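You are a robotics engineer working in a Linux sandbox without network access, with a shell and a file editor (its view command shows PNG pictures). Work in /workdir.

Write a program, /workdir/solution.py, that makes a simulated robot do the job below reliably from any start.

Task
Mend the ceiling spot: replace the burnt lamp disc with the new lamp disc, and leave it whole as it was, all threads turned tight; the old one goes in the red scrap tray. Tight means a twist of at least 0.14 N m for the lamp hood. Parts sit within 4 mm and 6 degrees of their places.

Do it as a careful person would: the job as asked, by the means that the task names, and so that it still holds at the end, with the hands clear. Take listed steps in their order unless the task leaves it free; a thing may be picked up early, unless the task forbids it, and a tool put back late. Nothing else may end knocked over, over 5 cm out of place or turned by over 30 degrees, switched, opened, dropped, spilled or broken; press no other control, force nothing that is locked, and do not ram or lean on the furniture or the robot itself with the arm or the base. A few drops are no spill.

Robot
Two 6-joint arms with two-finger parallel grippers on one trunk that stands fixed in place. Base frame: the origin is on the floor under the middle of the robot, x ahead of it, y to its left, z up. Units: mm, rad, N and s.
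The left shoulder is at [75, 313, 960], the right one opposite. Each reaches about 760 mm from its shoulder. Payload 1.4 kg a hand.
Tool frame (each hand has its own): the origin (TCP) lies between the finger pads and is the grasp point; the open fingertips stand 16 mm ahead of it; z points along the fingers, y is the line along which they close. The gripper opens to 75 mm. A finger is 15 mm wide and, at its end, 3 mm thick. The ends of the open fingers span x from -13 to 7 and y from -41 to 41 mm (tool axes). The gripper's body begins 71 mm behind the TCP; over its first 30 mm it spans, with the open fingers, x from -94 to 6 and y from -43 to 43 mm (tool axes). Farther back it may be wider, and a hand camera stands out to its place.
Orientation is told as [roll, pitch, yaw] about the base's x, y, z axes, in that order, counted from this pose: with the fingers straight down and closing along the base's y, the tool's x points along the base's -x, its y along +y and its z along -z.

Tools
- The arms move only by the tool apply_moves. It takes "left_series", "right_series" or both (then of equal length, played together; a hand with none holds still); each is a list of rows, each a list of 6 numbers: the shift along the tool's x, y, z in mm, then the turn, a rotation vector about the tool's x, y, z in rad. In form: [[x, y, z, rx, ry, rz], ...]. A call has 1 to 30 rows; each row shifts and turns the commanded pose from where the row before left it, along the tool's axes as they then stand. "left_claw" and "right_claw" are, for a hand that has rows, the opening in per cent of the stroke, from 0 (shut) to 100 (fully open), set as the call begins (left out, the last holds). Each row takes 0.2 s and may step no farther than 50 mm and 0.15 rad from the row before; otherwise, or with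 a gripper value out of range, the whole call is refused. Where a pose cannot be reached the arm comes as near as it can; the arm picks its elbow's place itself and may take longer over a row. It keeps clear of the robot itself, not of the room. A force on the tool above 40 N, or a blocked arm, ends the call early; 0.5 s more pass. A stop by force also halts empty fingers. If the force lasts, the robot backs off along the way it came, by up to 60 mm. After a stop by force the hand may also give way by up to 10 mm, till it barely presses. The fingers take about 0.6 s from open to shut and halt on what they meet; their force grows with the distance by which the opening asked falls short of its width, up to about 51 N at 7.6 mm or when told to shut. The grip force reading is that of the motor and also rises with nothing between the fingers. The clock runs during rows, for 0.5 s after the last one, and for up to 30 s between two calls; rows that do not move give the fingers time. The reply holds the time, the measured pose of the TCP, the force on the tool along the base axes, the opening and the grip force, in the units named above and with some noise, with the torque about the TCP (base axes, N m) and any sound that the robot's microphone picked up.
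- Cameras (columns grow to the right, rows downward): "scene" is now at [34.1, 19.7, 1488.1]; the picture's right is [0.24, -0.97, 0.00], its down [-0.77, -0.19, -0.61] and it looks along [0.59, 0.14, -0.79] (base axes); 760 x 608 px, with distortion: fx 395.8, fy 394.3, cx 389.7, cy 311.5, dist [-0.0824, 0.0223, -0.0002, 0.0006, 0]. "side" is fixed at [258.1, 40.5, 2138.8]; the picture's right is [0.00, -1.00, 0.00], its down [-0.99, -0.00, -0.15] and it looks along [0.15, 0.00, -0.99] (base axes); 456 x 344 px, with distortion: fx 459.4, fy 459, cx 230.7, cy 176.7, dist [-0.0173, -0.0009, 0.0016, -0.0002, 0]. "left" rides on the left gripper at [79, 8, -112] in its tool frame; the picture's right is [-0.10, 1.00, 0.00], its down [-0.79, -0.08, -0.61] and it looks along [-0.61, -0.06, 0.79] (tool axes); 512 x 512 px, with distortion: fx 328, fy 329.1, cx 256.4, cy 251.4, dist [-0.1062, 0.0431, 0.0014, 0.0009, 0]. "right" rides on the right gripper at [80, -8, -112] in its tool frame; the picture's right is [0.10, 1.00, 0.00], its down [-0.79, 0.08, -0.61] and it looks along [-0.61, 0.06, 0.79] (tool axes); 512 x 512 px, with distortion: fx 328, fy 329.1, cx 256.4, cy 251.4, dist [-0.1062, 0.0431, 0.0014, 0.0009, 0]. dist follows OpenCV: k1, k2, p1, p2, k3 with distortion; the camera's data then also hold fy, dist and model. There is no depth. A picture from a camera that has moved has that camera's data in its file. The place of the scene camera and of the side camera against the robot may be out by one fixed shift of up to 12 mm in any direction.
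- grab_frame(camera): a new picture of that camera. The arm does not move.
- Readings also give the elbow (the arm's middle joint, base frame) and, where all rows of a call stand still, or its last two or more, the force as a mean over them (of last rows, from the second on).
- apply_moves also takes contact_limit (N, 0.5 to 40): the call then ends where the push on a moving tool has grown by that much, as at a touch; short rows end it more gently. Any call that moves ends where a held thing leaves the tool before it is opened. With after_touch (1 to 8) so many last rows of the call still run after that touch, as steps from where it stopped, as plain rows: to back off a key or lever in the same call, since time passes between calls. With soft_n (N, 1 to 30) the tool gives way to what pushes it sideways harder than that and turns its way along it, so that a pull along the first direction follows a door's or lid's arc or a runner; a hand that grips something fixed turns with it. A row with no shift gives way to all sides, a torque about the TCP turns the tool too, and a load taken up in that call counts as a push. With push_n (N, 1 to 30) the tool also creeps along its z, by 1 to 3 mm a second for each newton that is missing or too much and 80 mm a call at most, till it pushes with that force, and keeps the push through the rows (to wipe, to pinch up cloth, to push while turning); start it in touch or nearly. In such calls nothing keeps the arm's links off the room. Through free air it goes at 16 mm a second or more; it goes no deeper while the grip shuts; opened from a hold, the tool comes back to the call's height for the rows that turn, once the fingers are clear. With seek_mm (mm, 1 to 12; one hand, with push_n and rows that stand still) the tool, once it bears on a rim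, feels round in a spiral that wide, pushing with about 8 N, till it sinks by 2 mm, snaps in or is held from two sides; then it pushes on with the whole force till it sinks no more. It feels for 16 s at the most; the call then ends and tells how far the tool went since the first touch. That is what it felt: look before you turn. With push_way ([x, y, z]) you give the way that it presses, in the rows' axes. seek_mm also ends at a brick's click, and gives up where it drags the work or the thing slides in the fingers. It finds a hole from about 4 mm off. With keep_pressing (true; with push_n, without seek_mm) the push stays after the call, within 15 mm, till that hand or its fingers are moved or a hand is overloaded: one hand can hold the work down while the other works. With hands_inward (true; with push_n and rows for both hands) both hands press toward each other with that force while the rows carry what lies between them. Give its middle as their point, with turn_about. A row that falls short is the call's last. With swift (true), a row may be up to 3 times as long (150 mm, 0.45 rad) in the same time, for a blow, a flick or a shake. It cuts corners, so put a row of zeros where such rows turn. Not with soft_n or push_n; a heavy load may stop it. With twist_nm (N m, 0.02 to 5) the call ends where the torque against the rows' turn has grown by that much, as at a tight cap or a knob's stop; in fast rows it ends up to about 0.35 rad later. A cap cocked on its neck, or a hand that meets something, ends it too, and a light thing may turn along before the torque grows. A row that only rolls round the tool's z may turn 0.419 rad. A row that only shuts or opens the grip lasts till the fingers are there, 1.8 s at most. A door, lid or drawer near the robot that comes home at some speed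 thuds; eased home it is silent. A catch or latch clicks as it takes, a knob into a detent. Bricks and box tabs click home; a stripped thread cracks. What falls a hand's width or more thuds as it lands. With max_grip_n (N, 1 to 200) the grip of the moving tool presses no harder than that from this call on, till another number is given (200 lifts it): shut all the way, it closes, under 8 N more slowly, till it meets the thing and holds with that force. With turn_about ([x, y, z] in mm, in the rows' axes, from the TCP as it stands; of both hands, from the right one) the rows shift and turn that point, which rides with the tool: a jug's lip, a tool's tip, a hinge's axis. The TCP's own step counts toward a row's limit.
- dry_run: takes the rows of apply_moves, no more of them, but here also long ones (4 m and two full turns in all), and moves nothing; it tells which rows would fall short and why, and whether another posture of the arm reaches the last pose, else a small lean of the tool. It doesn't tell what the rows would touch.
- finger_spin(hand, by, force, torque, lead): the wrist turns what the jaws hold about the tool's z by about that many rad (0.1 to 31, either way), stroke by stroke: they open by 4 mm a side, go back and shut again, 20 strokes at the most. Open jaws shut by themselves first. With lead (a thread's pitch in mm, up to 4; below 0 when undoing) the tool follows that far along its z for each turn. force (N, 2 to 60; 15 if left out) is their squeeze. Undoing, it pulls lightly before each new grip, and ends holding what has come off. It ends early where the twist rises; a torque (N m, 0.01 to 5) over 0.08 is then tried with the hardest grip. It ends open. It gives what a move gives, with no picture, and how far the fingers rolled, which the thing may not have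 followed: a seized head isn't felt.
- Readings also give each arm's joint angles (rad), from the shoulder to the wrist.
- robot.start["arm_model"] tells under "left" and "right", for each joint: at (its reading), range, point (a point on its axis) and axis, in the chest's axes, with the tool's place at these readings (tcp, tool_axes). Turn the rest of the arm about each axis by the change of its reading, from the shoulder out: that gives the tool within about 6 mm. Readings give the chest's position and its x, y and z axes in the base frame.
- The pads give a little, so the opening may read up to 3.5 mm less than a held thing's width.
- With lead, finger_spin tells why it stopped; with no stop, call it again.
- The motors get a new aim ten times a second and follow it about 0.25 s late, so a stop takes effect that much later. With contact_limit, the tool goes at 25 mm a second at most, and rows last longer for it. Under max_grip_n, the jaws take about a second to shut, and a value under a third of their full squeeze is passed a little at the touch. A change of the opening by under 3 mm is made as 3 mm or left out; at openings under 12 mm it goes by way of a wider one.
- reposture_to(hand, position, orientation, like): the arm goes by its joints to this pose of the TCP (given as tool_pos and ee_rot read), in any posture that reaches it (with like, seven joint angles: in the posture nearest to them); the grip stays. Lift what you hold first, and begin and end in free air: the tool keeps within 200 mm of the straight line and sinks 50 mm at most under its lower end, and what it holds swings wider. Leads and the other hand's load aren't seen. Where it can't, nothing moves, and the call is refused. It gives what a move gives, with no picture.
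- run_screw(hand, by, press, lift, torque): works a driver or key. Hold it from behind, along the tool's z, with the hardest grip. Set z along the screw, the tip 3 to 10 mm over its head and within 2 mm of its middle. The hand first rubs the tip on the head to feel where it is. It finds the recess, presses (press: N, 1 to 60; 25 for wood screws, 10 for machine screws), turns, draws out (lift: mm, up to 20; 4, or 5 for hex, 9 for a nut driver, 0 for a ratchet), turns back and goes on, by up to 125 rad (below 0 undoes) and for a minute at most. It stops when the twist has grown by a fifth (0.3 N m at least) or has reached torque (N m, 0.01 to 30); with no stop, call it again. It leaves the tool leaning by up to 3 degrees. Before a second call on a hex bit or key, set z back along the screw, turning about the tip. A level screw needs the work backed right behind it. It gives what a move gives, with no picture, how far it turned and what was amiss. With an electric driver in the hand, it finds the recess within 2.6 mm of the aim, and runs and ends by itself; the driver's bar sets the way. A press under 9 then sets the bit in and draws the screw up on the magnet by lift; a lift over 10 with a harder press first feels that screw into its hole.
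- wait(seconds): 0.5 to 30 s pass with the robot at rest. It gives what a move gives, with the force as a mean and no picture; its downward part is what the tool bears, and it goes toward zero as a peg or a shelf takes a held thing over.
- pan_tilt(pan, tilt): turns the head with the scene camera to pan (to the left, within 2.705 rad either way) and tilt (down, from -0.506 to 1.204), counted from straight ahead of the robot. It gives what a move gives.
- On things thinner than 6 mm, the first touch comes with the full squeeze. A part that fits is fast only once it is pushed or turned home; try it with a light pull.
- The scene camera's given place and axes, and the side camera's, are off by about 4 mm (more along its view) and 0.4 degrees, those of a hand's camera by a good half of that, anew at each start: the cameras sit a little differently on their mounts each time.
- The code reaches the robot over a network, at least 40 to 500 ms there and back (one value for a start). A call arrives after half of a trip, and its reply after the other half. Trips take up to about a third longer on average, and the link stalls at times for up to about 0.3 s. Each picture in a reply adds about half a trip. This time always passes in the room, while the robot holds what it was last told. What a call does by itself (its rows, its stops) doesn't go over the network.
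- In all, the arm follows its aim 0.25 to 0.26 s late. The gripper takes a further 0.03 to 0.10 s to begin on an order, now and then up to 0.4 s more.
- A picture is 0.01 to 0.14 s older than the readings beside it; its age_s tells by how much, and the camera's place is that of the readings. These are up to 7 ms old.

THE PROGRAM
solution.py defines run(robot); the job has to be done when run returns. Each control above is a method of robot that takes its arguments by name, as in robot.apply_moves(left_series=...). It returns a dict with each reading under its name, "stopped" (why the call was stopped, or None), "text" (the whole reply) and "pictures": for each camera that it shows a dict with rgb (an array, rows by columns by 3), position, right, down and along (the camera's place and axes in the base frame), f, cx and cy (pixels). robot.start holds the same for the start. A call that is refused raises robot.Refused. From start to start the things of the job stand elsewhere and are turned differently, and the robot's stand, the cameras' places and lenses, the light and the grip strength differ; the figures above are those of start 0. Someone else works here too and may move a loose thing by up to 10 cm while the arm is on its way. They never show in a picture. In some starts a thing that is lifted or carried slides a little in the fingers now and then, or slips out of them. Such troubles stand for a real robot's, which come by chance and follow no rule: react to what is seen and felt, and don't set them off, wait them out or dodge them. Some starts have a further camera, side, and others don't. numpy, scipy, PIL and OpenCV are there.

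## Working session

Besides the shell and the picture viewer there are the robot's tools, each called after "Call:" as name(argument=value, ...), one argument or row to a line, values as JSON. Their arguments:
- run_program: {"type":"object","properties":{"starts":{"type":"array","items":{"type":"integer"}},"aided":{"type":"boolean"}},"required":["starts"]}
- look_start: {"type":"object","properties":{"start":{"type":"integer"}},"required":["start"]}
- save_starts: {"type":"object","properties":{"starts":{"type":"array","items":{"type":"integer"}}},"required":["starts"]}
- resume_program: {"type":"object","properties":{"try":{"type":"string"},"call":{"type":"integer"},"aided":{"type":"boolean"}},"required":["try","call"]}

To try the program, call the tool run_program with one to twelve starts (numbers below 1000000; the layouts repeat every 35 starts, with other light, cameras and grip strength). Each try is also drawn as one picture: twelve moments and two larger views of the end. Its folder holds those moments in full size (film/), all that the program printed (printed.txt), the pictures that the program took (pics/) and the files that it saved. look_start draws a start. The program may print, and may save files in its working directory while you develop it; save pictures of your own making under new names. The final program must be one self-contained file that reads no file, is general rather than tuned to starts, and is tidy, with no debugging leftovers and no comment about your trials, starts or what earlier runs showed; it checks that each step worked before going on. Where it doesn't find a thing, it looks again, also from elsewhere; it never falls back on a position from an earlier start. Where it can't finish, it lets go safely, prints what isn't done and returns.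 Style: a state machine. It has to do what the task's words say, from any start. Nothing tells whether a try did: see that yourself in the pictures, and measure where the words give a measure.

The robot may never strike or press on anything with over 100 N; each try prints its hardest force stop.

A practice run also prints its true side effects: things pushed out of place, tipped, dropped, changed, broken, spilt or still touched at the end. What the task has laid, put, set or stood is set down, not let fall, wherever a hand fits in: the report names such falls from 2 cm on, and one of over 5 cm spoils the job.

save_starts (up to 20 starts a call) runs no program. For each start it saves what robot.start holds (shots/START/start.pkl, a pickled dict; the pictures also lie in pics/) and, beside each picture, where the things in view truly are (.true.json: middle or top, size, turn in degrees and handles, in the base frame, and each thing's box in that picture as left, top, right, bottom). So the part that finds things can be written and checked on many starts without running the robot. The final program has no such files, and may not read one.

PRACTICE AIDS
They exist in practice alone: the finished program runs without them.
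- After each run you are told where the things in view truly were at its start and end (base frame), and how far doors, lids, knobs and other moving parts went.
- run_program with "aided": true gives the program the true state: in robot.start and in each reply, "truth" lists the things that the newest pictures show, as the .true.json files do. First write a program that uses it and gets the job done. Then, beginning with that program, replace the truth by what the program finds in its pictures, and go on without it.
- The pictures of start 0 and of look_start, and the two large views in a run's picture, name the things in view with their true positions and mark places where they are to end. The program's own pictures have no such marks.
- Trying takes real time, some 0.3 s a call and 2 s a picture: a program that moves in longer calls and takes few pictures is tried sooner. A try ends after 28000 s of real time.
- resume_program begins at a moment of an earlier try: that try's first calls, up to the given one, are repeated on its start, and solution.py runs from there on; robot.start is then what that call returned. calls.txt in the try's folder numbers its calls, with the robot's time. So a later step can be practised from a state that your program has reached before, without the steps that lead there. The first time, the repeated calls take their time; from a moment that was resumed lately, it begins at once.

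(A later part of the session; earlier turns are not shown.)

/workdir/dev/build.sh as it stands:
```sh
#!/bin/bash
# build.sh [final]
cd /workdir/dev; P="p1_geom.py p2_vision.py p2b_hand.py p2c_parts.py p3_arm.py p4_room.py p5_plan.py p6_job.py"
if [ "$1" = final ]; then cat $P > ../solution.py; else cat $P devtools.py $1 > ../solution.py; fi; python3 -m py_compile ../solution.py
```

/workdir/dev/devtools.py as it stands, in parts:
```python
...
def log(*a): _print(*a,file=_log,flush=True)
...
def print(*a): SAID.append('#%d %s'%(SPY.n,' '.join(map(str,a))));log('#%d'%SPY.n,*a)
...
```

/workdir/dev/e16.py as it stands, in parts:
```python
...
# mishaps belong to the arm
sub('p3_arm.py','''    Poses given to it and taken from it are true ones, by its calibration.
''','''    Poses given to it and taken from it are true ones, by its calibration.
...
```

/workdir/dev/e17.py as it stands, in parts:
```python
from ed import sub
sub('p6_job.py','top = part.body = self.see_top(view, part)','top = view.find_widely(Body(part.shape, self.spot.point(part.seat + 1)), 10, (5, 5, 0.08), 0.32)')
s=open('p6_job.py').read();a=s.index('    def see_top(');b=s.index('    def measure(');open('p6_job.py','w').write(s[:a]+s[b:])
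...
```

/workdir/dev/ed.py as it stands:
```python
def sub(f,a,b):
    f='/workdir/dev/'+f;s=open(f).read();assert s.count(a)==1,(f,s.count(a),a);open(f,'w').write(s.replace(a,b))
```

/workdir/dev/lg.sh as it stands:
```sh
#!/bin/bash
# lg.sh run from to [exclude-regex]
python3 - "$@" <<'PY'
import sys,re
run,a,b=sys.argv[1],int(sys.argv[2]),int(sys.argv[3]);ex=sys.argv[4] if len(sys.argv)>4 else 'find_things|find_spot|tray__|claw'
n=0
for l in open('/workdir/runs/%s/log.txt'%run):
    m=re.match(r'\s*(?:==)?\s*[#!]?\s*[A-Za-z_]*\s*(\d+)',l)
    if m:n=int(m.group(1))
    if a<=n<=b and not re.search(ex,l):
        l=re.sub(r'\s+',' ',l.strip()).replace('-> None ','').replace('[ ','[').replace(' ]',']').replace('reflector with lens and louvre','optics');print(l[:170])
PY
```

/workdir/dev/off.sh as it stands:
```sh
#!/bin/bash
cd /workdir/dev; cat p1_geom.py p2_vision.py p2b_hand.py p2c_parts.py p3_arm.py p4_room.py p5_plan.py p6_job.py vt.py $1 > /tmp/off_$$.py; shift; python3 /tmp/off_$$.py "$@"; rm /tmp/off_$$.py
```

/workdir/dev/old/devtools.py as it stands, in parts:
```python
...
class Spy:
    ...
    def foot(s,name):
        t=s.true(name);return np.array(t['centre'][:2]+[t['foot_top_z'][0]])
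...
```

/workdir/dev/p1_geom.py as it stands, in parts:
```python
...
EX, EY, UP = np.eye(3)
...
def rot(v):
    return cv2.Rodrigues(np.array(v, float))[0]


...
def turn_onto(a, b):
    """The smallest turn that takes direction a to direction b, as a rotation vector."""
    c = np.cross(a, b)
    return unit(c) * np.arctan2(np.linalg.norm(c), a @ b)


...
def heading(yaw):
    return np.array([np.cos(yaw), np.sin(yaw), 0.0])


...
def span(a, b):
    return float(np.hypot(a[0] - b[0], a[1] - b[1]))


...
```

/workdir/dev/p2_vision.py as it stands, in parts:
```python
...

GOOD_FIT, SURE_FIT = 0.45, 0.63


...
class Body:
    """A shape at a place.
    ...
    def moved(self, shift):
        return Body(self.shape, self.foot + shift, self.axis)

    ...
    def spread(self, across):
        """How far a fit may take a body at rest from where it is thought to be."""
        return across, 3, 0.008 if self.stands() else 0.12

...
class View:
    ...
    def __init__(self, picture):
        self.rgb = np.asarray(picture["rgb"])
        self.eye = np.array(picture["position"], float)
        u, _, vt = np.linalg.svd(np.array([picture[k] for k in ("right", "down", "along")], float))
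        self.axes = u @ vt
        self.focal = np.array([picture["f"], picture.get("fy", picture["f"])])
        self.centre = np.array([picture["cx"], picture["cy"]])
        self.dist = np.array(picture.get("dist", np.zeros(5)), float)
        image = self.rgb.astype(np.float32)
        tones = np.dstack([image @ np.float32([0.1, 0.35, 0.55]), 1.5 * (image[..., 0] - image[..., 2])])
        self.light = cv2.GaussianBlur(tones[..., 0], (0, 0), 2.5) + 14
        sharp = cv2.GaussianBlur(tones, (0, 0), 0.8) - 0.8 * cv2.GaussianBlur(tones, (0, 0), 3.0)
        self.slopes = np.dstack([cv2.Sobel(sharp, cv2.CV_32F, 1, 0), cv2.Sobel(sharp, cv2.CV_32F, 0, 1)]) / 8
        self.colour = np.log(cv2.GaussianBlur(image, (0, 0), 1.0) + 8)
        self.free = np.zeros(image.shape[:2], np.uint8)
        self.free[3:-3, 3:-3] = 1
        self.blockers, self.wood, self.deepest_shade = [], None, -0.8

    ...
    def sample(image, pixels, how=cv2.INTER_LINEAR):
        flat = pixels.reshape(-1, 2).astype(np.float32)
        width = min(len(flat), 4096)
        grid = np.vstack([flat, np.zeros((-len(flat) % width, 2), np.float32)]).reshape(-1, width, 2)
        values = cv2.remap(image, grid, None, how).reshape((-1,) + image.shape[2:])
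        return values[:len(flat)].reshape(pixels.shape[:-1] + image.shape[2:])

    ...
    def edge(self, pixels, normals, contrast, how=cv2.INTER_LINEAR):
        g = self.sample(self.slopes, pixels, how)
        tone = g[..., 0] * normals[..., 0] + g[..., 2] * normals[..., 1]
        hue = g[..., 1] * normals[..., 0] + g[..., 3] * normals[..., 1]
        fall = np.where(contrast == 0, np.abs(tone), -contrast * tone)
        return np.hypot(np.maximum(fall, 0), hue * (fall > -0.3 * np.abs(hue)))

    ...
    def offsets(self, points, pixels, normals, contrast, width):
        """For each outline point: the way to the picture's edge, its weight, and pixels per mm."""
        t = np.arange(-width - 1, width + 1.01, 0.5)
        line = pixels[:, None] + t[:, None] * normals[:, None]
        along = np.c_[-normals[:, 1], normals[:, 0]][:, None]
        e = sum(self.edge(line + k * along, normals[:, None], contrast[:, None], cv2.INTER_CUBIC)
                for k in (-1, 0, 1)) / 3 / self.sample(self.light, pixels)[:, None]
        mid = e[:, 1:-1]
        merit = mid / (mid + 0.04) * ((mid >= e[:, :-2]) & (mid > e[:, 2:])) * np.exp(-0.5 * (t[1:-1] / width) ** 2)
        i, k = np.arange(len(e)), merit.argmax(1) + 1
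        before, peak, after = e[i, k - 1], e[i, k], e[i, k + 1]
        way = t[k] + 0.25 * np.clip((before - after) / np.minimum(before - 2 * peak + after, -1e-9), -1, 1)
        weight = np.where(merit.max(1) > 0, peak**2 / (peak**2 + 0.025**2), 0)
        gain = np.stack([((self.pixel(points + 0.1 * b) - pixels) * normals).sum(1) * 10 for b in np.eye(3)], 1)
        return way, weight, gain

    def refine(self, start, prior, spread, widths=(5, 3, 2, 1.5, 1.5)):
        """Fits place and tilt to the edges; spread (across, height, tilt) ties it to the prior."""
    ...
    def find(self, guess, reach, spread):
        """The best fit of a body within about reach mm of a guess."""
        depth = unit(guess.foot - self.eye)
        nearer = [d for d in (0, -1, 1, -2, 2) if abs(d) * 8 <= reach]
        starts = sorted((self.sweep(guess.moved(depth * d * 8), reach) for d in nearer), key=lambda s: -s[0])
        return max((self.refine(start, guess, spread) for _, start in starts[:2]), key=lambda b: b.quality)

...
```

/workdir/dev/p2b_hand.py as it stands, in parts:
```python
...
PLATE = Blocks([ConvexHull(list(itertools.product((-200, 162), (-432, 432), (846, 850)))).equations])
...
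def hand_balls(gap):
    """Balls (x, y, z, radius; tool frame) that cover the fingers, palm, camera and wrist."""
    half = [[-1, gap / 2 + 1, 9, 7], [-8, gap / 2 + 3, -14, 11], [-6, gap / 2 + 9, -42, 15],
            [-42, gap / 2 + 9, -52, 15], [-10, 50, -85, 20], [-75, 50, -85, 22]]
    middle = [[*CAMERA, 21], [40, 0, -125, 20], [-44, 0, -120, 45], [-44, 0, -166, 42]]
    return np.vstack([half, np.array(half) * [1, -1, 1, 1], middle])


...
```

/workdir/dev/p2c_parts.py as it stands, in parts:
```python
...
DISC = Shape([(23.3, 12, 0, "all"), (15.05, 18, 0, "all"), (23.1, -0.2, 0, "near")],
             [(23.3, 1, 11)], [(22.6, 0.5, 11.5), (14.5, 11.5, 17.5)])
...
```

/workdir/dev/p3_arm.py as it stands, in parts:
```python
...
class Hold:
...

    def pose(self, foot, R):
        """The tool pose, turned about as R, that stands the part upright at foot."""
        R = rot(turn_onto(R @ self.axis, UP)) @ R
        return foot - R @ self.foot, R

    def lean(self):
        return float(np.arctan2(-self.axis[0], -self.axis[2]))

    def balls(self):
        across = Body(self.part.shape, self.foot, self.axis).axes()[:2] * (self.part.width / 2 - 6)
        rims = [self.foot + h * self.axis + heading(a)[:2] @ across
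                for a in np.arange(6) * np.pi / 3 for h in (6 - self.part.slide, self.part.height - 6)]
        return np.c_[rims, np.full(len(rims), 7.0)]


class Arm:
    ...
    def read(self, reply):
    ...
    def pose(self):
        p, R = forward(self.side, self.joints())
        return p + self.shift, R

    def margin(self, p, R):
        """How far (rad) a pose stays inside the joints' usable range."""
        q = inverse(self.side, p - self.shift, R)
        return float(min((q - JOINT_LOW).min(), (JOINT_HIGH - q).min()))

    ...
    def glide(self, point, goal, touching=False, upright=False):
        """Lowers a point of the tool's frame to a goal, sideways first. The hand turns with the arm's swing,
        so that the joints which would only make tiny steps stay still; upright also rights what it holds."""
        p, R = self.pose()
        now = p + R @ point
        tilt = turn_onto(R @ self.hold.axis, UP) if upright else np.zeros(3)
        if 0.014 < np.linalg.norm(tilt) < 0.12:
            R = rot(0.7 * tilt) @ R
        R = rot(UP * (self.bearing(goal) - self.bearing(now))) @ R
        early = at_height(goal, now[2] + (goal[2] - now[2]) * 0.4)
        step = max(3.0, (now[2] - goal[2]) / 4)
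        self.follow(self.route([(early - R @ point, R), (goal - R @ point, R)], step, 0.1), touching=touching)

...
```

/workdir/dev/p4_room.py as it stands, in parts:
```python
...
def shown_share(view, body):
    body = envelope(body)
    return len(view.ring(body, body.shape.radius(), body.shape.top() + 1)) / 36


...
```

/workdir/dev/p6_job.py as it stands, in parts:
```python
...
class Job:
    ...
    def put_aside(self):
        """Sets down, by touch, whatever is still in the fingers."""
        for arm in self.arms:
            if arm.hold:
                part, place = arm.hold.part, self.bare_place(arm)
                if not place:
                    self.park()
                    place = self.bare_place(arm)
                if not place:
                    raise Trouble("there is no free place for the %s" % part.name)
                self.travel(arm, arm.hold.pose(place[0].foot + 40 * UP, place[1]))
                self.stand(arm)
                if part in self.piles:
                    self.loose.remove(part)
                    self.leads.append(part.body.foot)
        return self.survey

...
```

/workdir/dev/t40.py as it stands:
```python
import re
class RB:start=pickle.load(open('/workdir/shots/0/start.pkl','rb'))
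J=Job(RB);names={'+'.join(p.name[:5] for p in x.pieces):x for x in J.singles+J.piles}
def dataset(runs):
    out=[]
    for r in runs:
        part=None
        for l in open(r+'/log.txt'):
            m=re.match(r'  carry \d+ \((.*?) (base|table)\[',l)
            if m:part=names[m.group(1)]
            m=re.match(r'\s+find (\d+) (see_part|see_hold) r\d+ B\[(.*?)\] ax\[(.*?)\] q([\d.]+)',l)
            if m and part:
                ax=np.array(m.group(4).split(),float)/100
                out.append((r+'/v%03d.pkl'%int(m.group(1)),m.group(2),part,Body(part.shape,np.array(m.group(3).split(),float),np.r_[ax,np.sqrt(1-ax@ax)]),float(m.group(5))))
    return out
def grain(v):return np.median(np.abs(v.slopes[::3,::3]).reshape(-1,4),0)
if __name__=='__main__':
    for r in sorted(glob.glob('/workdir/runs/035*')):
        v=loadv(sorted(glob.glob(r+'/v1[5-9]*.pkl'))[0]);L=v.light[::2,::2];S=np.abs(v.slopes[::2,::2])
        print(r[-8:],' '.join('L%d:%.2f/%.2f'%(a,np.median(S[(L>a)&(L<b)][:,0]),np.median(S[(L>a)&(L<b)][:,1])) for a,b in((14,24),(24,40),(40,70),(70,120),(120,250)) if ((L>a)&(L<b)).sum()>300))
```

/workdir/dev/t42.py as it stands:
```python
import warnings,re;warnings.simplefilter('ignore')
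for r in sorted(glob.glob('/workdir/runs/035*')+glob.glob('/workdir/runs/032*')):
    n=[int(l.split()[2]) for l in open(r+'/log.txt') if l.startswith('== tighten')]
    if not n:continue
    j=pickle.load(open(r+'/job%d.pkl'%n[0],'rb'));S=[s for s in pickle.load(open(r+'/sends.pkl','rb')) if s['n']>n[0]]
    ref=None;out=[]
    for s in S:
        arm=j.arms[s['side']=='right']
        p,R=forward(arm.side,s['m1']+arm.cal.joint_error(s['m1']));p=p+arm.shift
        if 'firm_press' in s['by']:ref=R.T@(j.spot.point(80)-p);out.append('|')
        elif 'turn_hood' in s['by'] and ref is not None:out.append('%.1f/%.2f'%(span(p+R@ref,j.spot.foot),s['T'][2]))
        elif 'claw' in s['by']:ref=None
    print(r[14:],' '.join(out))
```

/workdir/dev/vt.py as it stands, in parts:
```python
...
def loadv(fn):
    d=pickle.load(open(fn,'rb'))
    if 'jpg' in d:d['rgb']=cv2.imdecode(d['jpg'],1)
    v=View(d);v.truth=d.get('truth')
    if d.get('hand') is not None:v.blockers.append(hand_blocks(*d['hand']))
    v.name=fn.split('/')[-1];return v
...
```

```bash
cd /workdir/dev; python3 - <<'E'
from ed import sub
sub('p3_arm.py','''    def pose(self, foot, R):
        """The tool pose, turned about as R, that stands the part upright at foot."""
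        R = rot(turn_onto(R @ self.axis, UP)) @ R
        return foot - R @ self.foot, R

''','')
sub('p3_arm.py','''    def balls(self):
        return np.vstack([hand_balls(self.gap)]''','''    def bringing(self, foot, R):
        """The pose, turned about as R, that brings the held part to foot, as upright as the arm's reach allows."""
        tilt = turn_onto(R @ self.hold.axis, UP)
        poses = [(foot - turned @ self.hold.foot, turned) for turned in (rot(k * tilt) @ R for k in (1, 0.7, 0.4, 0))]
        return next((pose for pose in poses if self.margin(*pose) > -0.03), poses[0])

    def balls(self):
        return np.vstack([hand_balls(self.gap)]''')
sub('p3_arm.py','''        if 0.014 < np.linalg.norm(tilt) < 0.12:
            R = rot(0.7 * tilt) @ R
''','''        righted = rot(0.7 * tilt) @ R
        if 0.014 < np.linalg.norm(tilt) < 0.12 and self.margin(goal - righted @ point, righted) > -0.03:
            R = righted
''')
s=open('p6_job.py').read().replace('arm.hold.pose(','arm.bringing(');open('p6_job.py','w').write(s)
E
grep -n "hold.pose\|bringing" p*.py
```

```text
p3_arm.py:163:    def bringing(self, foot, R):
p6_job.py:247:                self.travel(arm, arm.bringing(place[0].foot + 40 * UP, place[1]))
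p6_job.py:573:            arm.move(arm.bringing(at_height(self.spot.foot, arm.held().foot[2] + 4), R), step=2, turn=0.03, touching=True)
p6_job.py:613:        self.travel(arm, arm.bringing(site.foot + arm.hold.part.hover() * UP, R))
p6_job.py:615:        arm.move(arm.bringing(site.foot + 9 * UP, R), step=8)
p6_job.py:619:        self.travel(arm, arm.bringing(site.foot + site.rise * UP, R))
p6_job.py:624:        arm.move(arm.bringing(foot + 9 * UP, R), step=9)
p6_job.py:633:        self.travel(arm, arm.bringing(self.spot.point(part.entry + part.hover()), R))
p6_job.py:652:        arm.move(arm.bringing(self.spot.point(part.entry + HOVER) + 7 * across, R), step=7)
```

```bash
cd /workdir/dev; ./lg.sh 035_start10 148 185 'claw|tray__|place_part|search |measure|find_' | head -60
```

```text
== put_on 150 t=287
carry 150 (new d table[268. 68. 742.] base[533. 111. 794.]) -> (0.15 left 0.40 -1.24 0.40 -0.38 base[533. 111. 794.])
T 153 new disc 291 -26 749 y-92 t0
find 153 see_part r22 B[255.3 84.1 736.] ax[-0. -0.1] q0.48 e16 d [-12.6 15.7 -5.8]
find 155 see_part r8 B[247. 88.5 736.2] ax[-0.1 -0.] q0.52 e27 d [-8.3 4.3 -5.5]
glide 156 approach z-0.2 miss r0.2 t1.0 z2.1
find 157 see_part r8 B[242.8 86.4 732.4] ax[-0. 0.] q0.54 e29 d [-4.2 -2. -9.4]
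glide 158 approach z-4.0 miss r1.3 t5.1 z6.0
find 159 see_part r8 B[239.1 96. 738.8] ax[-0. -0.] q0.53 e30 d [-3.7 9.6 -3.]
! 161 apply_moves ["left hand out of reach, approached as far as the arm can: row 9 (row 9: the arm would meet the robot's body; short by 17.0 mm and 0.052 rad)"]
glide 162 TROUBLE the left arm was stopped: out of reach
#162 Trouble in put_on: the left arm was stopped: out of reach
== recover 162 t=307
== put_aside 165 t=313
== survey 165 t=313
== inspect 168 t=319
find 170 see_base r22 B[532.9 111.3 741.8] ax[-0.1 0.1] q0.90 e75 d [-0.6 0.2 0.]
== survey 170 t=325
== put_on 173 t=336
carry 173 (new d table[297. -26. 742.] base[533. 111. 794.]) -> (0.16 left 0.40 -0.94 0.40 -0.38 base[533. 111. 794.])
find 175 see_part r22 B[299.7 -31.2 741.7] ax[-0.1 0.1] q0.70 e57 d [2.5 -4.8 -0.]
find 177 see_part r8 B[296.2 -28.4 743.9] ax[-0. 0.1] q0.73 e70 d [-3.5 2.8 2.1]
glide 178 approach z7.5 miss r-2.8 t1.6 z-3.0
find 179 see_part r8 B[295.9 -29.1 744.2] ax[0.1 0.1] q0.74 e72 d [-0.3 -0.7 2.5]
glide 181 approach z7.8 miss r-2.5 t1.2 z-1.2
find 182 see_part r8 B[295.9 -29.5 744.1] ax[0. 0.2] q0.73 e69 d [0.1 -0.5 2.4]
glide 184 approach z8.4 miss r-2.1 t-0.8 z-2.0
find 185 see_part r8 B[295.4 -29. 743.9] ax[0.1 -0.] q0.69 e61 d [-0.5 0.5 2.1]
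```

```bash
cd /workdir/dev; python3 - <<'E'
from ed import sub
sub('p2_vision.py','''        self.colour = np.log(''','''        self.grain = float(np.median(np.abs(self.slopes[::3, ::3, 1])))
        self.colour = np.log(''')
sub('p2_vision.py','''        e = sum(self.edge(line + k * along, normals[:, None], contrast[:, None], cv2.INTER_CUBIC)
                for k in (-1, 0, 1)) / 3 / self.sample(self.light, pixels)[:, None]
''','''        light = self.sample(self.light, pixels)
        e = sum(self.edge(line + k * along, normals[:, None], contrast[:, None], cv2.INTER_CUBIC)
                for k in (-1, 0, 1)) / 3 / light[:, None]
''')
sub('p2_vision.py','''peak**2 / (peak**2 + 0.025**2), 0)''','''peak**2 / (peak**2 + np.maximum(0.025, GRAIN * self.grain / light) ** 2), 0)''')
sub('p2_vision.py','''GOOD_FIT, SURE_FIT = 0.45, 0.63''','''GOOD_FIT, SURE_FIT = 0.45, 0.63
GRAIN = 0.0''')
E
cat > t43.py <<'E'
exec(open('t40.py').read().split("if __name__")[0])
import random;random.seed(1)
D=dataset(sorted(glob.glob('/workdir/runs/035*'))+sorted(glob.glob('/workdir/runs/032*')))
D=[d for d in D if not ('035_start10' in d[0] and 150<int(d[0][-7:-4])<162)]
P=[d for d in D if d[1]=='see_part'];H=random.sample([d for d in D if d[1]=='see_hold'],200)
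print(len(P),len(H))
K=(0,2,3,4,6);T={k:[] for k in K};N={k:[] for k in K};names_=[]
for fn,kind,part,b,q in P+H:
    v=loadv(fn);v.blockers.append(PLATE)
    for k in K:
        GRAIN=k;T[k].append(v.refine(b,b,(5,3,.02),(2,1.5,1.5)).quality)
    names_.append((fn[14:],kind,part.name[:12],round(v.grain,2)))
    if kind=='see_part':
        for _ in range(2):
            g=b.moved(heading(random.uniform(0,6.3))*random.uniform(65,100))
            if any(span(t.get('centre',t.get('top')),g.foot)<75 for t in v.truth) or shown_share(v,g)<.5:continue
            for k in K:
                GRAIN=k;N[k].append(v.find(g,22,g.spread(22)).quality)
for k in K:
    print(k,'true',np.percentile(T[k],[0,1,5,25,50]),'null',len(N[k]),np.percentile(N[k],[50,90,97,100]))
for i in np.argsort(T[3])[:12]:print(names_[i],[round(T[k][i],2) for k in K])
for n in (153,155,157,159):
    v=loadv('/workdir/runs/035_start10/v%d.pkl'%n);g=Body(DISC,[255,84,740]);o=[]
    for k in K:GRAIN=k;o.append(round(v.find(g,22,g.spread(22)).quality,2))
    print(n,v.grain,o)
E
time ./off.sh t43.py
```

```text
252 200
0 true [0.26 0.56 0.62 0.69 0.73] null 121 [0.18 0.27 0.35 0.43]
2 true [0.26 0.52 0.59 0.67 0.72] null 121 [0.18 0.26 0.33 0.39]
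3 true [0.24 0.44 0.53 0.64 0.7 ] null 121 [0.15 0.24 0.28 0.39]
4 true [0.19 0.38 0.48 0.6  0.67] null 121 [0.13 0.22 0.28 0.38]
6 true [0.12 0.29 0.4  0.53 0.61] null 121 [0.1  0.21 0.26 0.36]
('035_start11/v167.pkl', 'see_part', 'new disc', 0.31) [np.float64(0.26), np.float64(0.26), np.float64(0.24), np.float64(0.22), np.float64(0.17)]
('032_start11/v227.pkl', 'see_part', 'new disc', 0.3) [np.float64(0.37), np.float64(0.35), np.float64(0.24), np.float64(0.19), np.float64(0.12)]
('032_start11/v240.pkl', 'see_part', 'new disc', 0.3) [np.float64(0.32), np.float64(0.32), np.float64(0.32), np.float64(0.31), np.float64(0.29)]
('032_start30/v224.pkl', 'see_hold', 'hood', 0.2) [np.float64(0.42), np.float64(0.42), np.float64(0.42), np.float64(0.41), np.float64(0.39)]
('035_start16/v167.pkl', 'see_part', 'burnt disc', 0.38) [np.float64(0.56), np.float64(0.5), np.float64(0.42), np.float64(0.36), np.float64(0.29)]
('035_start16/v176.pkl', 'see_part', 'burnt disc', 0.38) [np.float64(0.62), np.float64(0.54), np.float64(0.45), np.float64(0.38), np.float64(0.27)]
('035_start16/v178.pkl', 'see_part', 'burnt disc', 0.39) [np.float64(0.67), np.float64(0.57), np.float64(0.47), np.float64(0.38), np.float64(0.27)]
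('035_start19/v200.pkl', 'see_part', 'reflector wi', 0.41) [np.float64(0.64), np.float64(0.54), np.float64(0.47), np.float64(0.41), np.float64(0.33)]
('035_start16/v226.pkl', 'see_part', 'reflector wi', 0.38) [np.float64(0.62), np.float64(0.55), np.float64(0.49), np.float64(0.44), np.float64(0.37)]
('035_start10/v217.pkl', 'see_part', 'reflector wi', 0.47) [np.float64(0.7), np.float64(0.58), np.float64(0.5), np.float64(0.43), np.float64(0.34)]
('035_start16/v251.pkl', 'see_part', 'hood', 0.38) [np.float64(0.61), np.float64(0.56), np.float64(0.5), np.float64(0.45), np.float64(0.37)]
('035_start12/v189.pkl', 'see_part', 'reflector wi', 0.24) [np.float64(0.56), np.float64(0.54), np.float64(0.5), np.float64(0.46), np.float64(0.4)]
153 0.45763152837753296 [np.float64(0.57), np.float64(0.38), np.float64(0.25), np.float64(0.17), np.float64(0.09)]
155 0.4541941285133362 [np.float64(0.47), np.float64(0.32), np.float64(0.23), np.float64(0.17), np.float64(0.1)]
157 0.4456014633178711 [np.float64(0.53), np.float64(0.37), np.float64(0.24), np.float64(0.18), np.float64(0.1)]
159 0.46001332998275757 [np.float64(0.52), np.float64(0.36), np.float64(0.22), np.float64(0.16), np.float64(0.09)]
real	3m22.924s
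user	3m29.108s
sys	0m21.789s
```

```bash
cd /workdir/dev; python3 - <<'E'
from ed import sub
sub('p2_vision.py','''np.maximum(0.025, GRAIN * self.grain / light) ** 2), 0)''','''np.maximum(0.025, 2 * self.grain / light) ** 2), 0)''')
sub('p2_vision.py','''
GRAIN = 0.0''','')
E
./build.sh
```

```text
(no output)
```

Call:
run_program(
  starts=[11,21,22,23,24,26,27,28,29,31,33,34],
  aided=true,
)

```text
start 11: the program ran to its end; ended at 712 s after 346 calls; force stops 0; side effects: none; picture: runs/036_start11/film.png
truly, at the start (base frame, mm): spot lamp base middle [316.0, 99.0, 769.0], turned -51.0 degrees; new lamp disc middle [209.0, 197.0, 749.0], turned 81.0 degrees; frosted lens middle [316.0, 99.0, 830.0], turned -51.0 degrees; louvre middle [316.0, 99.0, 841.0], turned -51.0 degrees; lamp hood middle [316.0, 99.0, 817.0], turned -51.0 degrees; red scrap tray top [509.0, -113.0, 744.0], turned -45.0 degrees; leaflet middle [479.0, 312.0, 873.0], turned -33.0 degrees; scrap tray middle [509.0, -113.0, 751.0], turned -45.0 degrees
truly, at the end (base frame, mm): spot lamp base middle [307.0, 99.0, 769.0], turned -63.0 degrees; new lamp disc middle [307.0, 99.0, 801.0], turned 49.0 degrees; frosted lens middle [308.0, 100.0, 830.0], turned -64.0 degrees; louvre middle [309.0, 99.0, 841.0], turned -65.0 degrees; lamp hood middle [307.0, 99.0, 817.0], turned 47.0 degrees; burnt lamp disc middle [513.0, -110.0, 753.0], turned -73.0 degrees; red scrap tray top [509.0, -113.0, 744.0], turned -45.0 degrees; leaflet middle [479.0, 312.0, 873.0], turned -33.0 degrees; press top middle [127.0, 566.0, 750.0], turned -45.0 degrees; scrap tray middle [509.0, -113.0, 751.0], turned -45.0 degrees; pump body middle [-48.0, 586.0, 769.0], turned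 -45.0 degrees; leaflet middle [148.0, 784.0, 873.0], turned -45.0 degrees
#346 Done: the new disc is in, the hood is tight and the burnt disc lies in the tray.
#346 end clock 711 pics 112 cpu 29

start 21: the program ran to its end; ended at 634 s after 339 calls; force stops 0; side effects: none; picture: runs/036_start21/film.png
truly, at the start (base frame, mm): spot lamp base middle [380.0, 107.0, 769.0], turned 4.0 degrees; new lamp disc middle [265.0, 25.0, 749.0], turned 85.0 degrees; louvre middle [380.0, 107.0, 841.0], turned 4.0 degrees; lamp hood middle [380.0, 107.0, 817.0], turned 4.0 degrees; red scrap tray top [545.0, -148.0, 744.0], turned -45.0 degrees; leaflet middle [572.0, 271.0, 873.0], turned -46.0 degrees; scrap tray middle [545.0, -148.0, 751.0], turned -45.0 degrees; press top middle [162.0, 530.0, 750.0], turned -45.0 degrees
truly, at the end (base frame, mm): spot lamp base middle [373.0, 106.0, 769.0], turned -9.0 degrees; new lamp disc middle [373.0, 106.0, 801.0], turned 103.0 degrees; louvre middle [373.0, 106.0, 841.0], turned -7.0 degrees; lamp hood middle [373.0, 106.0, 817.0], turned 106.0 degrees; burnt lamp disc middle [544.0, -148.0, 753.0], turned -17.0 degrees; red scrap tray top [545.0, -148.0, 744.0], turned -45.0 degrees; press top middle [162.0, 530.0, 750.0], turned -45.0 degrees; leaflet middle [572.0, 271.0, 873.0], turned -46.0 degrees; pump body middle [-13.0, 550.0, 769.0], turned -45.0 degrees; leaflet middle [183.0, 749.0, 873.0], turned -45.0 degrees; scrap tray middle [545.0, -148.0, 751.0], turned -45.0 degrees
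#339 Done: the new disc is in, the hood is tight and the burnt disc lies in the tray.
#339 end clock 634 pics 109 cpu 34

start 22: the program ran to its end; ended at 693 s after 378 calls; force stops 0; side effects: none; picture: runs/036_start22/film.png
truly, at the start (base frame, mm): spot lamp base middle [322.0, 141.0, 769.0], turned -63.0 degrees; new lamp disc middle [459.0, 181.0, 749.0], turned -154.0 degrees; frosted lens middle [322.0, 141.0, 830.0], turned -63.0 degrees; louvre middle [322.0, 141.0, 841.0], turned -63.0 degrees; lamp hood middle [322.0, 141.0, 817.0], turned -63.0 degrees; red scrap tray top [509.0, -42.0, 744.0], turned -45.0 degrees; scrap tray middle [509.0, -42.0, 751.0], turned -45.0 degrees; leaflet middle [591.0, 363.0, 873.0], turned -36.0 degrees; spout middle [64.0, 485.0, 754.0], turned -5.0 degrees
truly, at the end (base frame, mm): spot lamp base middle [299.0, 143.0, 769.0], turned -96.0 degrees; new lamp disc middle [299.0, 143.0, 801.0], turned 154.0 degrees; frosted lens middle [300.0, 144.0, 830.0], turned -69.0 degrees; louvre middle [299.0, 144.0, 841.0], turned -68.0 degrees; lamp hood middle [299.0, 143.0, 817.0], turned 14.0 degrees; burnt lamp disc middle [510.0, -43.0, 753.0], turned -79.0 degrees; red scrap tray top [509.0, -42.0, 744.0], turned -45.0 degrees; spout middle [64.0, 485.0, 754.0], turned -5.0 degrees; riser pipe middle [74.0, 576.0, 770.0], turned -45.0 degrees; leaflet middle [591.0, 363.0, 873.0], turned -36.0 degrees; vent cap middle [-21.0, 530.0, 748.0], turned -45.0 degrees; scrap tray middle [509.0, -42.0, 751.0], turned -45.0 degrees
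#334 Trouble in tighten: the spot is not where it was
#378 Done: the new disc is in, the hood is tight and the burnt disc lies in the tray.
#378 end clock 692 pics 119 cpu 51

start 23: the program ran to its end; ended at 717 s after 327 calls; force stops 0; side effects: none; picture: runs/036_start23/film.png
truly, at the start (base frame, mm): spot lamp base middle [514.0, 35.0, 769.0], turned -66.0 degrees; new lamp disc middle [342.0, -45.0, 749.0], turned 97.0 degrees; louvre middle [514.0, 35.0, 841.0], turned -66.0 degrees; lamp hood middle [514.0, 35.0, 817.0], turned -66.0 degrees; red scrap tray top [545.0, -148.0, 744.0], turned -45.0 degrees; scrap tray middle [545.0, -148.0, 751.0], turned -45.0 degrees; leaflet middle [596.0, 291.0, 873.0], turned -46.0 degrees
truly, at the end (base frame, mm): spot lamp base middle [511.0, 41.0, 769.0], turned -63.0 degrees; new lamp disc middle [512.0, 41.0, 801.0], turned 114.0 degrees; louvre middle [513.0, 41.0, 841.0], turned -63.0 degrees; lamp hood middle [511.0, 41.0, 817.0], turned 15.0 degrees; burnt lamp disc middle [546.0, -150.0, 753.0], turned -69.0 degrees; red scrap tray top [545.0, -148.0, 744.0], turned -45.0 degrees; press top middle [162.0, 530.0, 750.0], turned -45.0 degrees; leaflet middle [596.0, 291.0, 873.0], turned -46.0 degrees; pump body middle [-13.0, 550.0, 769.0], turned -45.0 degrees; leaflet middle [183.0, 749.0, 873.0], turned -45.0 degrees; scrap tray middle [545.0, -148.0, 751.0], turned -45.0 degrees
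#327 Done: the new disc is in, the hood is tight and the burnt disc lies in the tray.
#327 end clock 716 pics 104 cpu 25

start 24: the program ran to its end; ended at 715 s after 357 calls; force stops 0; side effects: none; picture: runs/036_start24/film.png
truly, at the start (base frame, mm): spot lamp base middle [460.0, 140.0, 769.0], turned -58.0 degrees; new lamp disc middle [323.0, 23.0, 749.0], turned -21.0 degrees; frosted lens middle [460.0, 140.0, 830.0], turned -58.0 degrees; louvre middle [460.0, 140.0, 841.0], turned -58.0 degrees; lamp hood middle [460.0, 140.0, 817.0], turned -58.0 degrees; red scrap tray top [544.0, -148.0, 744.0], turned -45.0 degrees; scrap tray middle [544.0, -148.0, 751.0], turned -45.0 degrees; leaflet middle [604.0, 303.0, 873.0], turned -43.0 degrees
truly, at the end (base frame, mm): spot lamp base middle [461.0, 141.0, 769.0], turned -60.0 degrees; new lamp disc middle [462.0, 141.0, 801.0], turned 0.0 degrees; frosted lens middle [462.0, 142.0, 830.0], turned -84.0 degrees; louvre middle [462.0, 142.0, 841.0], turned -84.0 degrees; lamp hood middle [461.0, 141.0, 817.0], turned 51.0 degrees; burnt lamp disc middle [548.0, -152.0, 753.0], turned -75.0 degrees; red scrap tray top [544.0, -148.0, 744.0], turned -45.0 degrees; press top middle [163.0, 530.0, 750.0], turned -45.0 degrees; pump body middle [-13.0, 550.0, 769.0], turned -45.0 degrees; leaflet middle [183.0, 749.0, 873.0], turned -45.0 degrees; leaflet middle [604.0, 303.0, 873.0], turned -43.0 degrees; scrap tray middle [544.0, -148.0, 751.0], turned -45.0 degrees
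#213 Trouble in put_on: the fingers do not settle round the reflector with lens with louvre
#357 Done: the new disc is in, the hood is tight and the burnt disc lies in the tray.
#357 end clock 714 pics 115 cpu 35

start 26: the program ran to its end; ended at 587 s after 344 calls; force stops 0; side effects: none; picture: runs/036_start26/film.png
truly, at the start (base frame, mm): spot lamp base middle [394.0, 99.0, 769.0], turned -9.0 degrees; new lamp disc middle [382.0, 267.0, 749.0], turned -122.0 degrees; louvre middle [394.0, 99.0, 841.0], turned -9.0 degrees; lamp hood middle [394.0, 99.0, 817.0], turned -9.0 degrees; red scrap tray top [509.0, -113.0, 744.0], turned -45.0 degrees; scrap tray middle [509.0, -113.0, 751.0], turned -45.0 degrees; leaflet middle [604.0, 312.0, 873.0], turned -53.0 degrees
truly, at the end (base frame, mm): spot lamp base middle [396.0, 100.0, 769.0], turned -11.0 degrees; new lamp disc middle [397.0, 99.0, 801.0], turned -152.0 degrees; louvre middle [398.0, 99.0, 841.0], turned -10.0 degrees; lamp hood middle [396.0, 100.0, 817.0], turned 106.0 degrees; burnt lamp disc middle [511.0, -112.0, 753.0], turned -23.0 degrees; red scrap tray top [509.0, -113.0, 744.0], turned -45.0 degrees; riser pipe middle [74.0, 506.0, 770.0], turned -45.0 degrees; press top middle [127.0, 566.0, 750.0], turned -45.0 degrees; pump body middle [-48.0, 586.0, 769.0], turned -45.0 degrees; scrap tray middle [509.0, -113.0, 751.0], turned -45.0 degrees; leaflet middle [604.0, 312.0, 873.0], turned -53.0 degrees; leaflet middle [148.0, 784.0, 873.0], turned -45.0 degrees
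#344 Done: the new disc is in, the hood is tight and the burnt disc lies in the tray.
#344 end clock 587 pics 112 cpu 26

start 27: the program ran to its end; ended at 716 s after 327 calls; force stops 0; side effects: none; picture: runs/036_start27/film.png
truly, at the start (base frame, mm): spot lamp base middle [350.0, 130.0, 769.0], turned 0.0 degrees; new lamp disc middle [274.0, 331.0, 749.0], turned -103.0 degrees; frosted lens middle [350.0, 130.0, 830.0], turned 0.0 degrees; louvre middle [350.0, 130.0, 841.0], turned 0.0 degrees; lamp hood middle [350.0, 130.0, 817.0], turned 0.0 degrees; red scrap tray top [419.0, 260.0, 744.0], turned 124.0 degrees; scrap tray middle [419.0, 260.0, 751.0], turned 124.0 degrees; leaflet middle [581.0, 388.0, 873.0], turned -44.0 degrees; spout middle [63.0, 556.0, 754.0], turned -5.0 degrees
truly, at the end (base frame, mm): spot lamp base middle [340.0, 134.0, 769.0], turned -18.0 degrees; new lamp disc middle [341.0, 134.0, 801.0], turned 153.0 degrees; frosted lens middle [341.0, 134.0, 830.0], turned -13.0 degrees; louvre middle [342.0, 135.0, 841.0], turned -15.0 degrees; lamp hood middle [340.0, 134.0, 817.0], turned 93.0 degrees; burnt lamp disc middle [418.0, 260.0, 753.0], turned 49.0 degrees; red scrap tray top [419.0, 260.0, 744.0], turned 124.0 degrees; scrap tray middle [419.0, 260.0, 751.0], turned 124.0 degrees; spout middle [63.0, 556.0, 754.0], turned -5.0 degrees; leaflet middle [581.0, 388.0, 873.0], turned -44.0 degrees; vent cap middle [-21.0, 601.0, 748.0], turned -45.0 degrees
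#327 Done: the new disc is in, the hood is tight and the burnt disc lies in the tray.
#327 end clock 716 pics 101 cpu 42

start 28: the program ran to its end; ended at 630 s after 310 calls; force stops 0; side effects: none; picture: runs/036_start28/film.png
truly, at the start (base frame, mm): spot lamp base middle [462.0, 197.0, 769.0], turned -24.0 degrees; new lamp disc middle [351.0, 269.0, 749.0], turned -58.0 degrees; frosted lens middle [462.0, 197.0, 830.0], turned -24.0 degrees; louvre middle [462.0, 197.0, 841.0], turned -24.0 degrees; lamp hood middle [462.0, 197.0, 817.0], turned -24.0 degrees; red scrap tray top [544.0, -7.0, 744.0], turned -45.0 degrees; leaflet middle [577.0, 429.0, 873.0], turned -30.0 degrees; scrap tray middle [544.0, -7.0, 751.0], turned -45.0 degrees; spout middle [99.0, 521.0, 754.0], turned -5.0 degrees
truly, at the end (base frame, mm): spot lamp base middle [463.0, 198.0, 769.0], turned -25.0 degrees; new lamp disc middle [463.0, 197.0, 801.0], turned -71.0 degrees; frosted lens middle [463.0, 197.0, 830.0], turned -25.0 degrees; louvre middle [463.0, 197.0, 841.0], turned -28.0 degrees; lamp hood middle [463.0, 198.0, 817.0], turned 79.0 degrees; burnt lamp disc middle [549.0, -4.0, 753.0], turned -17.0 degrees; red scrap tray top [544.0, -7.0, 744.0], turned -45.0 degrees; spout middle [99.0, 521.0, 754.0], turned -5.0 degrees; leaflet middle [577.0, 429.0, 873.0], turned -30.0 degrees; vent cap middle [14.0, 566.0, 748.0], turned -45.0 degrees; press top middle [162.0, 672.0, 750.0], turned -45.0 degrees
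#310 Done: the new disc is in, the hood is tight and the burnt disc lies in the tray.
#310 end clock 630 pics 96 cpu 22

start 29: the program ran to its end; ended at 651 s after 306 calls; force stops 0; side effects: none; picture: runs/036_start29/film.png
truly, at the start (base frame, mm): spot lamp base middle [422.0, 262.0, 769.0], turned -23.0 degrees; new lamp disc middle [302.0, 155.0, 749.0], turned 151.0 degrees; frosted lens middle [422.0, 262.0, 830.0], turned -23.0 degrees; louvre middle [422.0, 262.0, 841.0], turned -23.0 degrees; lamp hood middle [422.0, 262.0, 817.0], turned -23.0 degrees; red scrap tray top [509.0, 28.0, 744.0], turned -45.0 degrees; scrap tray middle [509.0, 28.0, 751.0], turned -45.0 degrees; leaflet middle [574.0, 424.0, 873.0], turned -39.0 degrees; spout middle [64.0, 556.0, 754.0], turned -5.0 degrees
truly, at the end (base frame, mm): spot lamp base middle [420.0, 262.0, 769.0], turned -24.0 degrees; new lamp disc middle [420.0, 263.0, 801.0], turned -178.0 degrees; frosted lens middle [421.0, 262.0, 830.0], turned -25.0 degrees; louvre middle [421.0, 263.0, 841.0], turned -25.0 degrees; lamp hood middle [420.0, 262.0, 817.0], turned 85.0 degrees; burnt lamp disc middle [517.0, 31.0, 753.0], turned -10.0 degrees; red scrap tray top [509.0, 28.0, 744.0], turned -45.0 degrees; spout middle [64.0, 556.0, 754.0], turned -5.0 degrees; leaflet middle [574.0, 424.0, 873.0], turned -39.0 degrees; vent cap middle [-21.0, 601.0, 748.0], turned -45.0 degrees
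#306 Done: the new disc is in, the hood is tight and the burnt disc lies in the tray.
#306 end clock 650 pics 95 cpu 30

start 31: the program ran to its end; ended at 602 s after 330 calls; force stops 0; side effects: none; picture: runs/036_start31/film.png
truly, at the start (base frame, mm): spot lamp base middle [485.0, 146.0, 769.0], turned -88.0 degrees; new lamp disc middle [337.0, 193.0, 749.0], turned -60.0 degrees; louvre middle [485.0, 146.0, 841.0], turned -88.0 degrees; lamp hood middle [485.0, 146.0, 817.0], turned -88.0 degrees; red scrap tray top [544.0, -7.0, 744.0], turned -45.0 degrees; leaflet middle [631.0, 390.0, 873.0], turned -28.0 degrees; scrap tray middle [544.0, -7.0, 751.0], turned -45.0 degrees; spout middle [99.0, 521.0, 754.0], turned -5.0 degrees
truly, at the end (base frame, mm): spot lamp base middle [470.0, 143.0, 769.0], turned -114.0 degrees; new lamp disc middle [471.0, 143.0, 801.0], turned -86.0 degrees; louvre middle [472.0, 143.0, 841.0], turned -113.0 degrees; lamp hood middle [470.0, 143.0, 817.0], turned -8.0 degrees; burnt lamp disc middle [547.0, -5.0, 753.0], turned -110.0 degrees; red scrap tray top [544.0, -7.0, 744.0], turned -45.0 degrees; spout middle [99.0, 521.0, 754.0], turned -5.0 degrees; press top middle [163.0, 672.0, 750.0], turned -45.0 degrees; vent cap middle [14.0, 566.0, 748.0], turned -45.0 degrees; leaflet middle [631.0, 390.0, 873.0], turned -28.0 degrees
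#330 Done: the new disc is in, the hood is tight and the burnt disc lies in the tray.
#330 end clock 602 pics 100 cpu 23

start 33: the program ran to its end; ended at 776 s after 403 calls; force stops 0; side effects: none; picture: runs/036_start33/film.png
truly, at the start (base frame, mm): spot lamp base middle [379.0, 48.0, 769.0], turned -18.0 degrees; new lamp disc middle [317.0, 148.0, 749.0], turned -134.0 degrees; louvre middle [379.0, 48.0, 841.0], turned -18.0 degrees; lamp hood middle [379.0, 48.0, 817.0], turned -18.0 degrees; red scrap tray top [474.0, -78.0, 744.0], turned -45.0 degrees; scrap tray middle [474.0, -78.0, 751.0], turned -45.0 degrees; leaflet middle [519.0, 254.0, 873.0], turned -53.0 degrees
truly, at the end (base frame, mm): spot lamp base middle [386.0, 48.0, 769.0], turned -17.0 degrees; new lamp disc middle [386.0, 48.0, 801.0], turned -149.0 degrees; louvre middle [384.0, 49.0, 841.0], turned -82.0 degrees; lamp hood middle [386.0, 48.0, 817.0], turned 82.0 degrees; burnt lamp disc middle [474.0, -79.0, 753.0], turned -17.0 degrees; red scrap tray top [474.0, -78.0, 744.0], turned -45.0 degrees; leaflet middle [519.0, 254.0, 873.0], turned -53.0 degrees; riser pipe middle [39.0, 541.0, 770.0], turned -45.0 degrees; scrap tray middle [474.0, -78.0, 751.0], turned -45.0 degrees
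#22 Trouble in learn_arm: the left hand's camera has lost sight of its target
#45 Trouble in learn_arm: the left hand's camera has lost sight of its target
#225 Trouble in put_on: the new disc is not where it was
#403 Done: the new disc is in, the hood is tight and the burnt disc lies in the tray.
#403 end clock 776 pics 135 cpu 53

start 34: the program ran to its end; ended at 1084 s after 531 calls; force stops 0; side effects: none; picture: runs/036_start34/film.png
truly, at the start (base frame, mm): spot lamp base middle [324.0, 152.0, 769.0], turned -42.0 degrees; new lamp disc middle [463.0, -46.0, 749.0], turned -82.0 degrees; frosted lens middle [324.0, 152.0, 830.0], turned -42.0 degrees; louvre middle [324.0, 152.0, 841.0], turned -42.0 degrees; lamp hood middle [324.0, 152.0, 817.0], turned -42.0 degrees; red scrap tray top [544.0, -148.0, 744.0], turned -45.0 degrees; leaflet middle [574.0, 242.0, 873.0], turned -35.0 degrees; scrap tray middle [544.0, -148.0, 751.0], turned -45.0 degrees
truly, at the end (base frame, mm): spot lamp base middle [312.0, 156.0, 769.0], turned -63.0 degrees; new lamp disc middle [312.0, 156.0, 801.0], turned -95.0 degrees; frosted lens middle [313.0, 156.0, 830.0], turned -83.0 degrees; louvre middle [313.0, 155.0, 841.0], turned -58.0 degrees; lamp hood middle [312.0, 156.0, 817.0], turned 36.0 degrees; burnt lamp disc middle [543.0, -150.0, 753.0], turned -71.0 degrees; red scrap tray top [544.0, -148.0, 744.0], turned -45.0 degrees; press top middle [163.0, 530.0, 750.0], turned -45.0 degrees; pump body middle [-13.0, 550.0, 769.0], turned -45.0 degrees; leaflet middle [574.0, 242.0, 873.0], turned -35.0 degrees; leaflet middle [183.0, 749.0, 873.0], turned -45.0 degrees; scrap tray middle [544.0, -148.0, 751.0], turned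 -45.0 degrees
#169 Trouble in put_on: the new disc is not where it was
#217 Trouble in put_on: the left arm was stopped: stopped in row 5 (left hand): the held thing left the tool; the commanded pose i
#273 Trouble in search: not found: louvre
... 1 more
#363 Trouble in put_on: the louvre is not where it was
#531 Done: the new disc is in, the hood is tight and the burnt disc lies in the tray.
#531 end clock 1083 pics 175 cpu 93
```

```bash
cd /workdir/dev; sed -i "s/035\*')+glob.glob('\/workdir\/runs\/032\*')/036*')/" t42.py; ./off.sh t42.py; for s in 22 31 27 11 21; do echo "-- $s"; n=$(grep -m1 "== tighten" ../runs/036_start$s/log.txt | awk '{print $3}'); grep "  T " ../runs/036_start$s/log.txt | awk -v n=$n '$2>=n' | grep -o "T [0-9]* base[^|]*" | tr '\n' ';'; echo; done
```

```text
036_start11 | 1.8/0.06 1.7/0.06 1.9/0.01 2.6/0.04 2.0/0.04 | 3.0/0.08 2.8/0.08 3.2/0.05 3.1/0.06 3.6/0.11 3.6/0.19 3.6/0.20 6.2/0.26 8.0/0.27 | 3.0/0.26
036_start21 | 1.6/0.07 1.6/0.03 0.8/0.04 2.7/0.04 3.4/0.06 | 2.0/0.02 2.6/0.03 2.9/0.02 3.0/0.17 3.4/0.16 3.8/0.18 6.2/0.22 10.1/0.23 | 2.6/0.32
036_start22 | 1.2/0.07 1.0/0.05 0.8/0.03 2.1/0.02 2.6/0.07 3.4/0.05 | 3.4/0.02 3.1/0.05 3.3/0.12 3.4/0.15 4.2/0.18 7.4/0.17 | 5.5/0.22 8.7/0.20 12.9/0.17 | 3.2/0.25 5.4/0.27 8.3/0.25 | 3.2/0.45
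036_start23 | 3.3/0.06 3.4/0.09 2.7/0.07 1.6/0.02 1.2/0.06 | 3.1/0.08 2.4/0.05 2.4/0.04 2.2/0.07 2.5/0.08 2.3/0.07 2.4/0.11 2.5/0.17 2.9/0.24 3.2/0.24 3.3/0.26 3.7/0.27
036_start24 | 2.3/0.06 3.3/0.04 2.2/0.00 3.2/0.02 2.6/0.05 | 2.6/0.08 3.1/0.07 2.9/0.05 3.3/0.03 3.3/0.13 3.5/0.17 3.6/0.16 3.8/0.23 3.8/0.30
036_start26 | 3.6/0.00 4.0/0.03 3.8/0.01 3.5/-0.04 5.3/-0.03 | 2.9/0.03 3.5/0.05 3.9/0.07 4.6/0.12 5.0/0.14 5.0/0.24 5.6/0.31
036_start27 | 1.6/0.04 1.7/0.06 3.7/0.08 4.2/0.08 4.1/0.02 4.3/0.10 | 2.5/0.05 3.2/0.07 3.2/0.06 3.6/0.10 4.2/0.13 6.6/0.19 8.3/0.24 11.6/0.24 | 3.3/0.28 6.0/0.25
036_start28 | 1.5/0.04 1.2/0.07 1.9/0.04 3.6/0.05 4.0/0.04 | 2.3/0.04 2.6/0.05 3.5/0.05 3.7/0.04 3.3/0.05 3.2/0.10 3.2/0.15 3.2/0.22 3.7/0.27 3.9/0.31
036_start29 | 0.9/0.09 1.0/0.07 1.1/0.06 2.2/0.04 2.4/0.04 | 2.2/0.06 2.3/0.06 2.5/0.09 2.6/0.08 2.4/0.16 2.6/0.23 2.6/0.25 3.7/0.28 4.4/0.27
036_start31 | 2.2/0.03 2.4/0.06 1.8/0.07 1.7/0.03 2.6/0.06 | 2.2/0.04 2.0/0.04 2.0/0.09 3.1/0.12 2.9/0.12 2.7/0.19 4.2/0.21 6.1/0.20 | 5.3/0.21 9.0/0.21 11.9/0.25 | 2.5/0.27 4.4/0.40
036_start33 | 2.7/0.07 3.4/0.02 3.6/0.06 4.0/0.08 3.7/0.05 | 2.6/0.07 2.2/0.06 3.0/0.06 3.2/0.14 5.3/0.19 5.5/0.21 5.5/0.29 5.7/0.27 6.5/0.47
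036_start34 | 2.0/0.06 2.6/0.08 3.0/0.04 3.4/0.05 4.6/0.06 4.9/0.08 | 3.5/0.04 3.7/0.07 4.1/0.12 5.2/0.16 6.0/0.16 7.6/0.19 11.4/0.21 | 3.4/0.29 6.3/0.23 9.5/0.27 | 3.1/0.27
-- 22
T 268 base 321 140 769 y-61 t0 ;T 274 base 321 141 769 y-61 t0 ;T 280 base 321 140 769 y-61 t0 ;T 292 base 321 140 769 y-62 t0 ;T 298 base 320 140 769 y-62 t0 ;T 311 base 322 140 769 y-63 t0 ;T 323 base 317 142 769 y-69 t0 ;T 334 base 307 141 769 y-83 t0 ;T 365 base 301 141 769 y-92 t0 ;T 375 base 299 143 769 y-96 t0 ;
-- 31
T 254 base 487 147 769 y-87 t0 ;T 278 base 487 147 769 y-88 t0 ;T 290 base 488 146 769 y-88 t0 ;T 304 base 481 145 769 y-97 t0 ;T 316 base 472 142 769 y-110 t0 ;T 327 base 470 143 769 y-114 t0 ;
-- 27
T 256 base 352 129 769 y1 t0 ;T 262 base 352 130 769 y1 t0 ;T 274 base 352 131 769 y0 t0 ;T 299 base 352 131 769 y-1 t0 ;T 313 base 345 134 769 y-12 t0 ;T 324 base 340 134 769 y-18 t0 ;
-- 11
T 276 base 315 97 769 y-50 t0 ;T 318 base 315 97 769 y-51 t0 ;T 333 base 309 99 769 y-61 t0 ;T 343 base 307 99 769 y-63 t0 ;
-- 21
T 270 base 383 104 769 y6 t0 ;T 276 base 383 104 769 y5 t0 ;T 282 base 383 103 769 y5 t0 ;T 294 base 383 104 769 y5 t0 ;T 312 base 383 104 769 y4 t0 ;T 326 base 375 106 769 y-7 t0 ;T 336 base 373 106 769 y-9 t0 ;
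```

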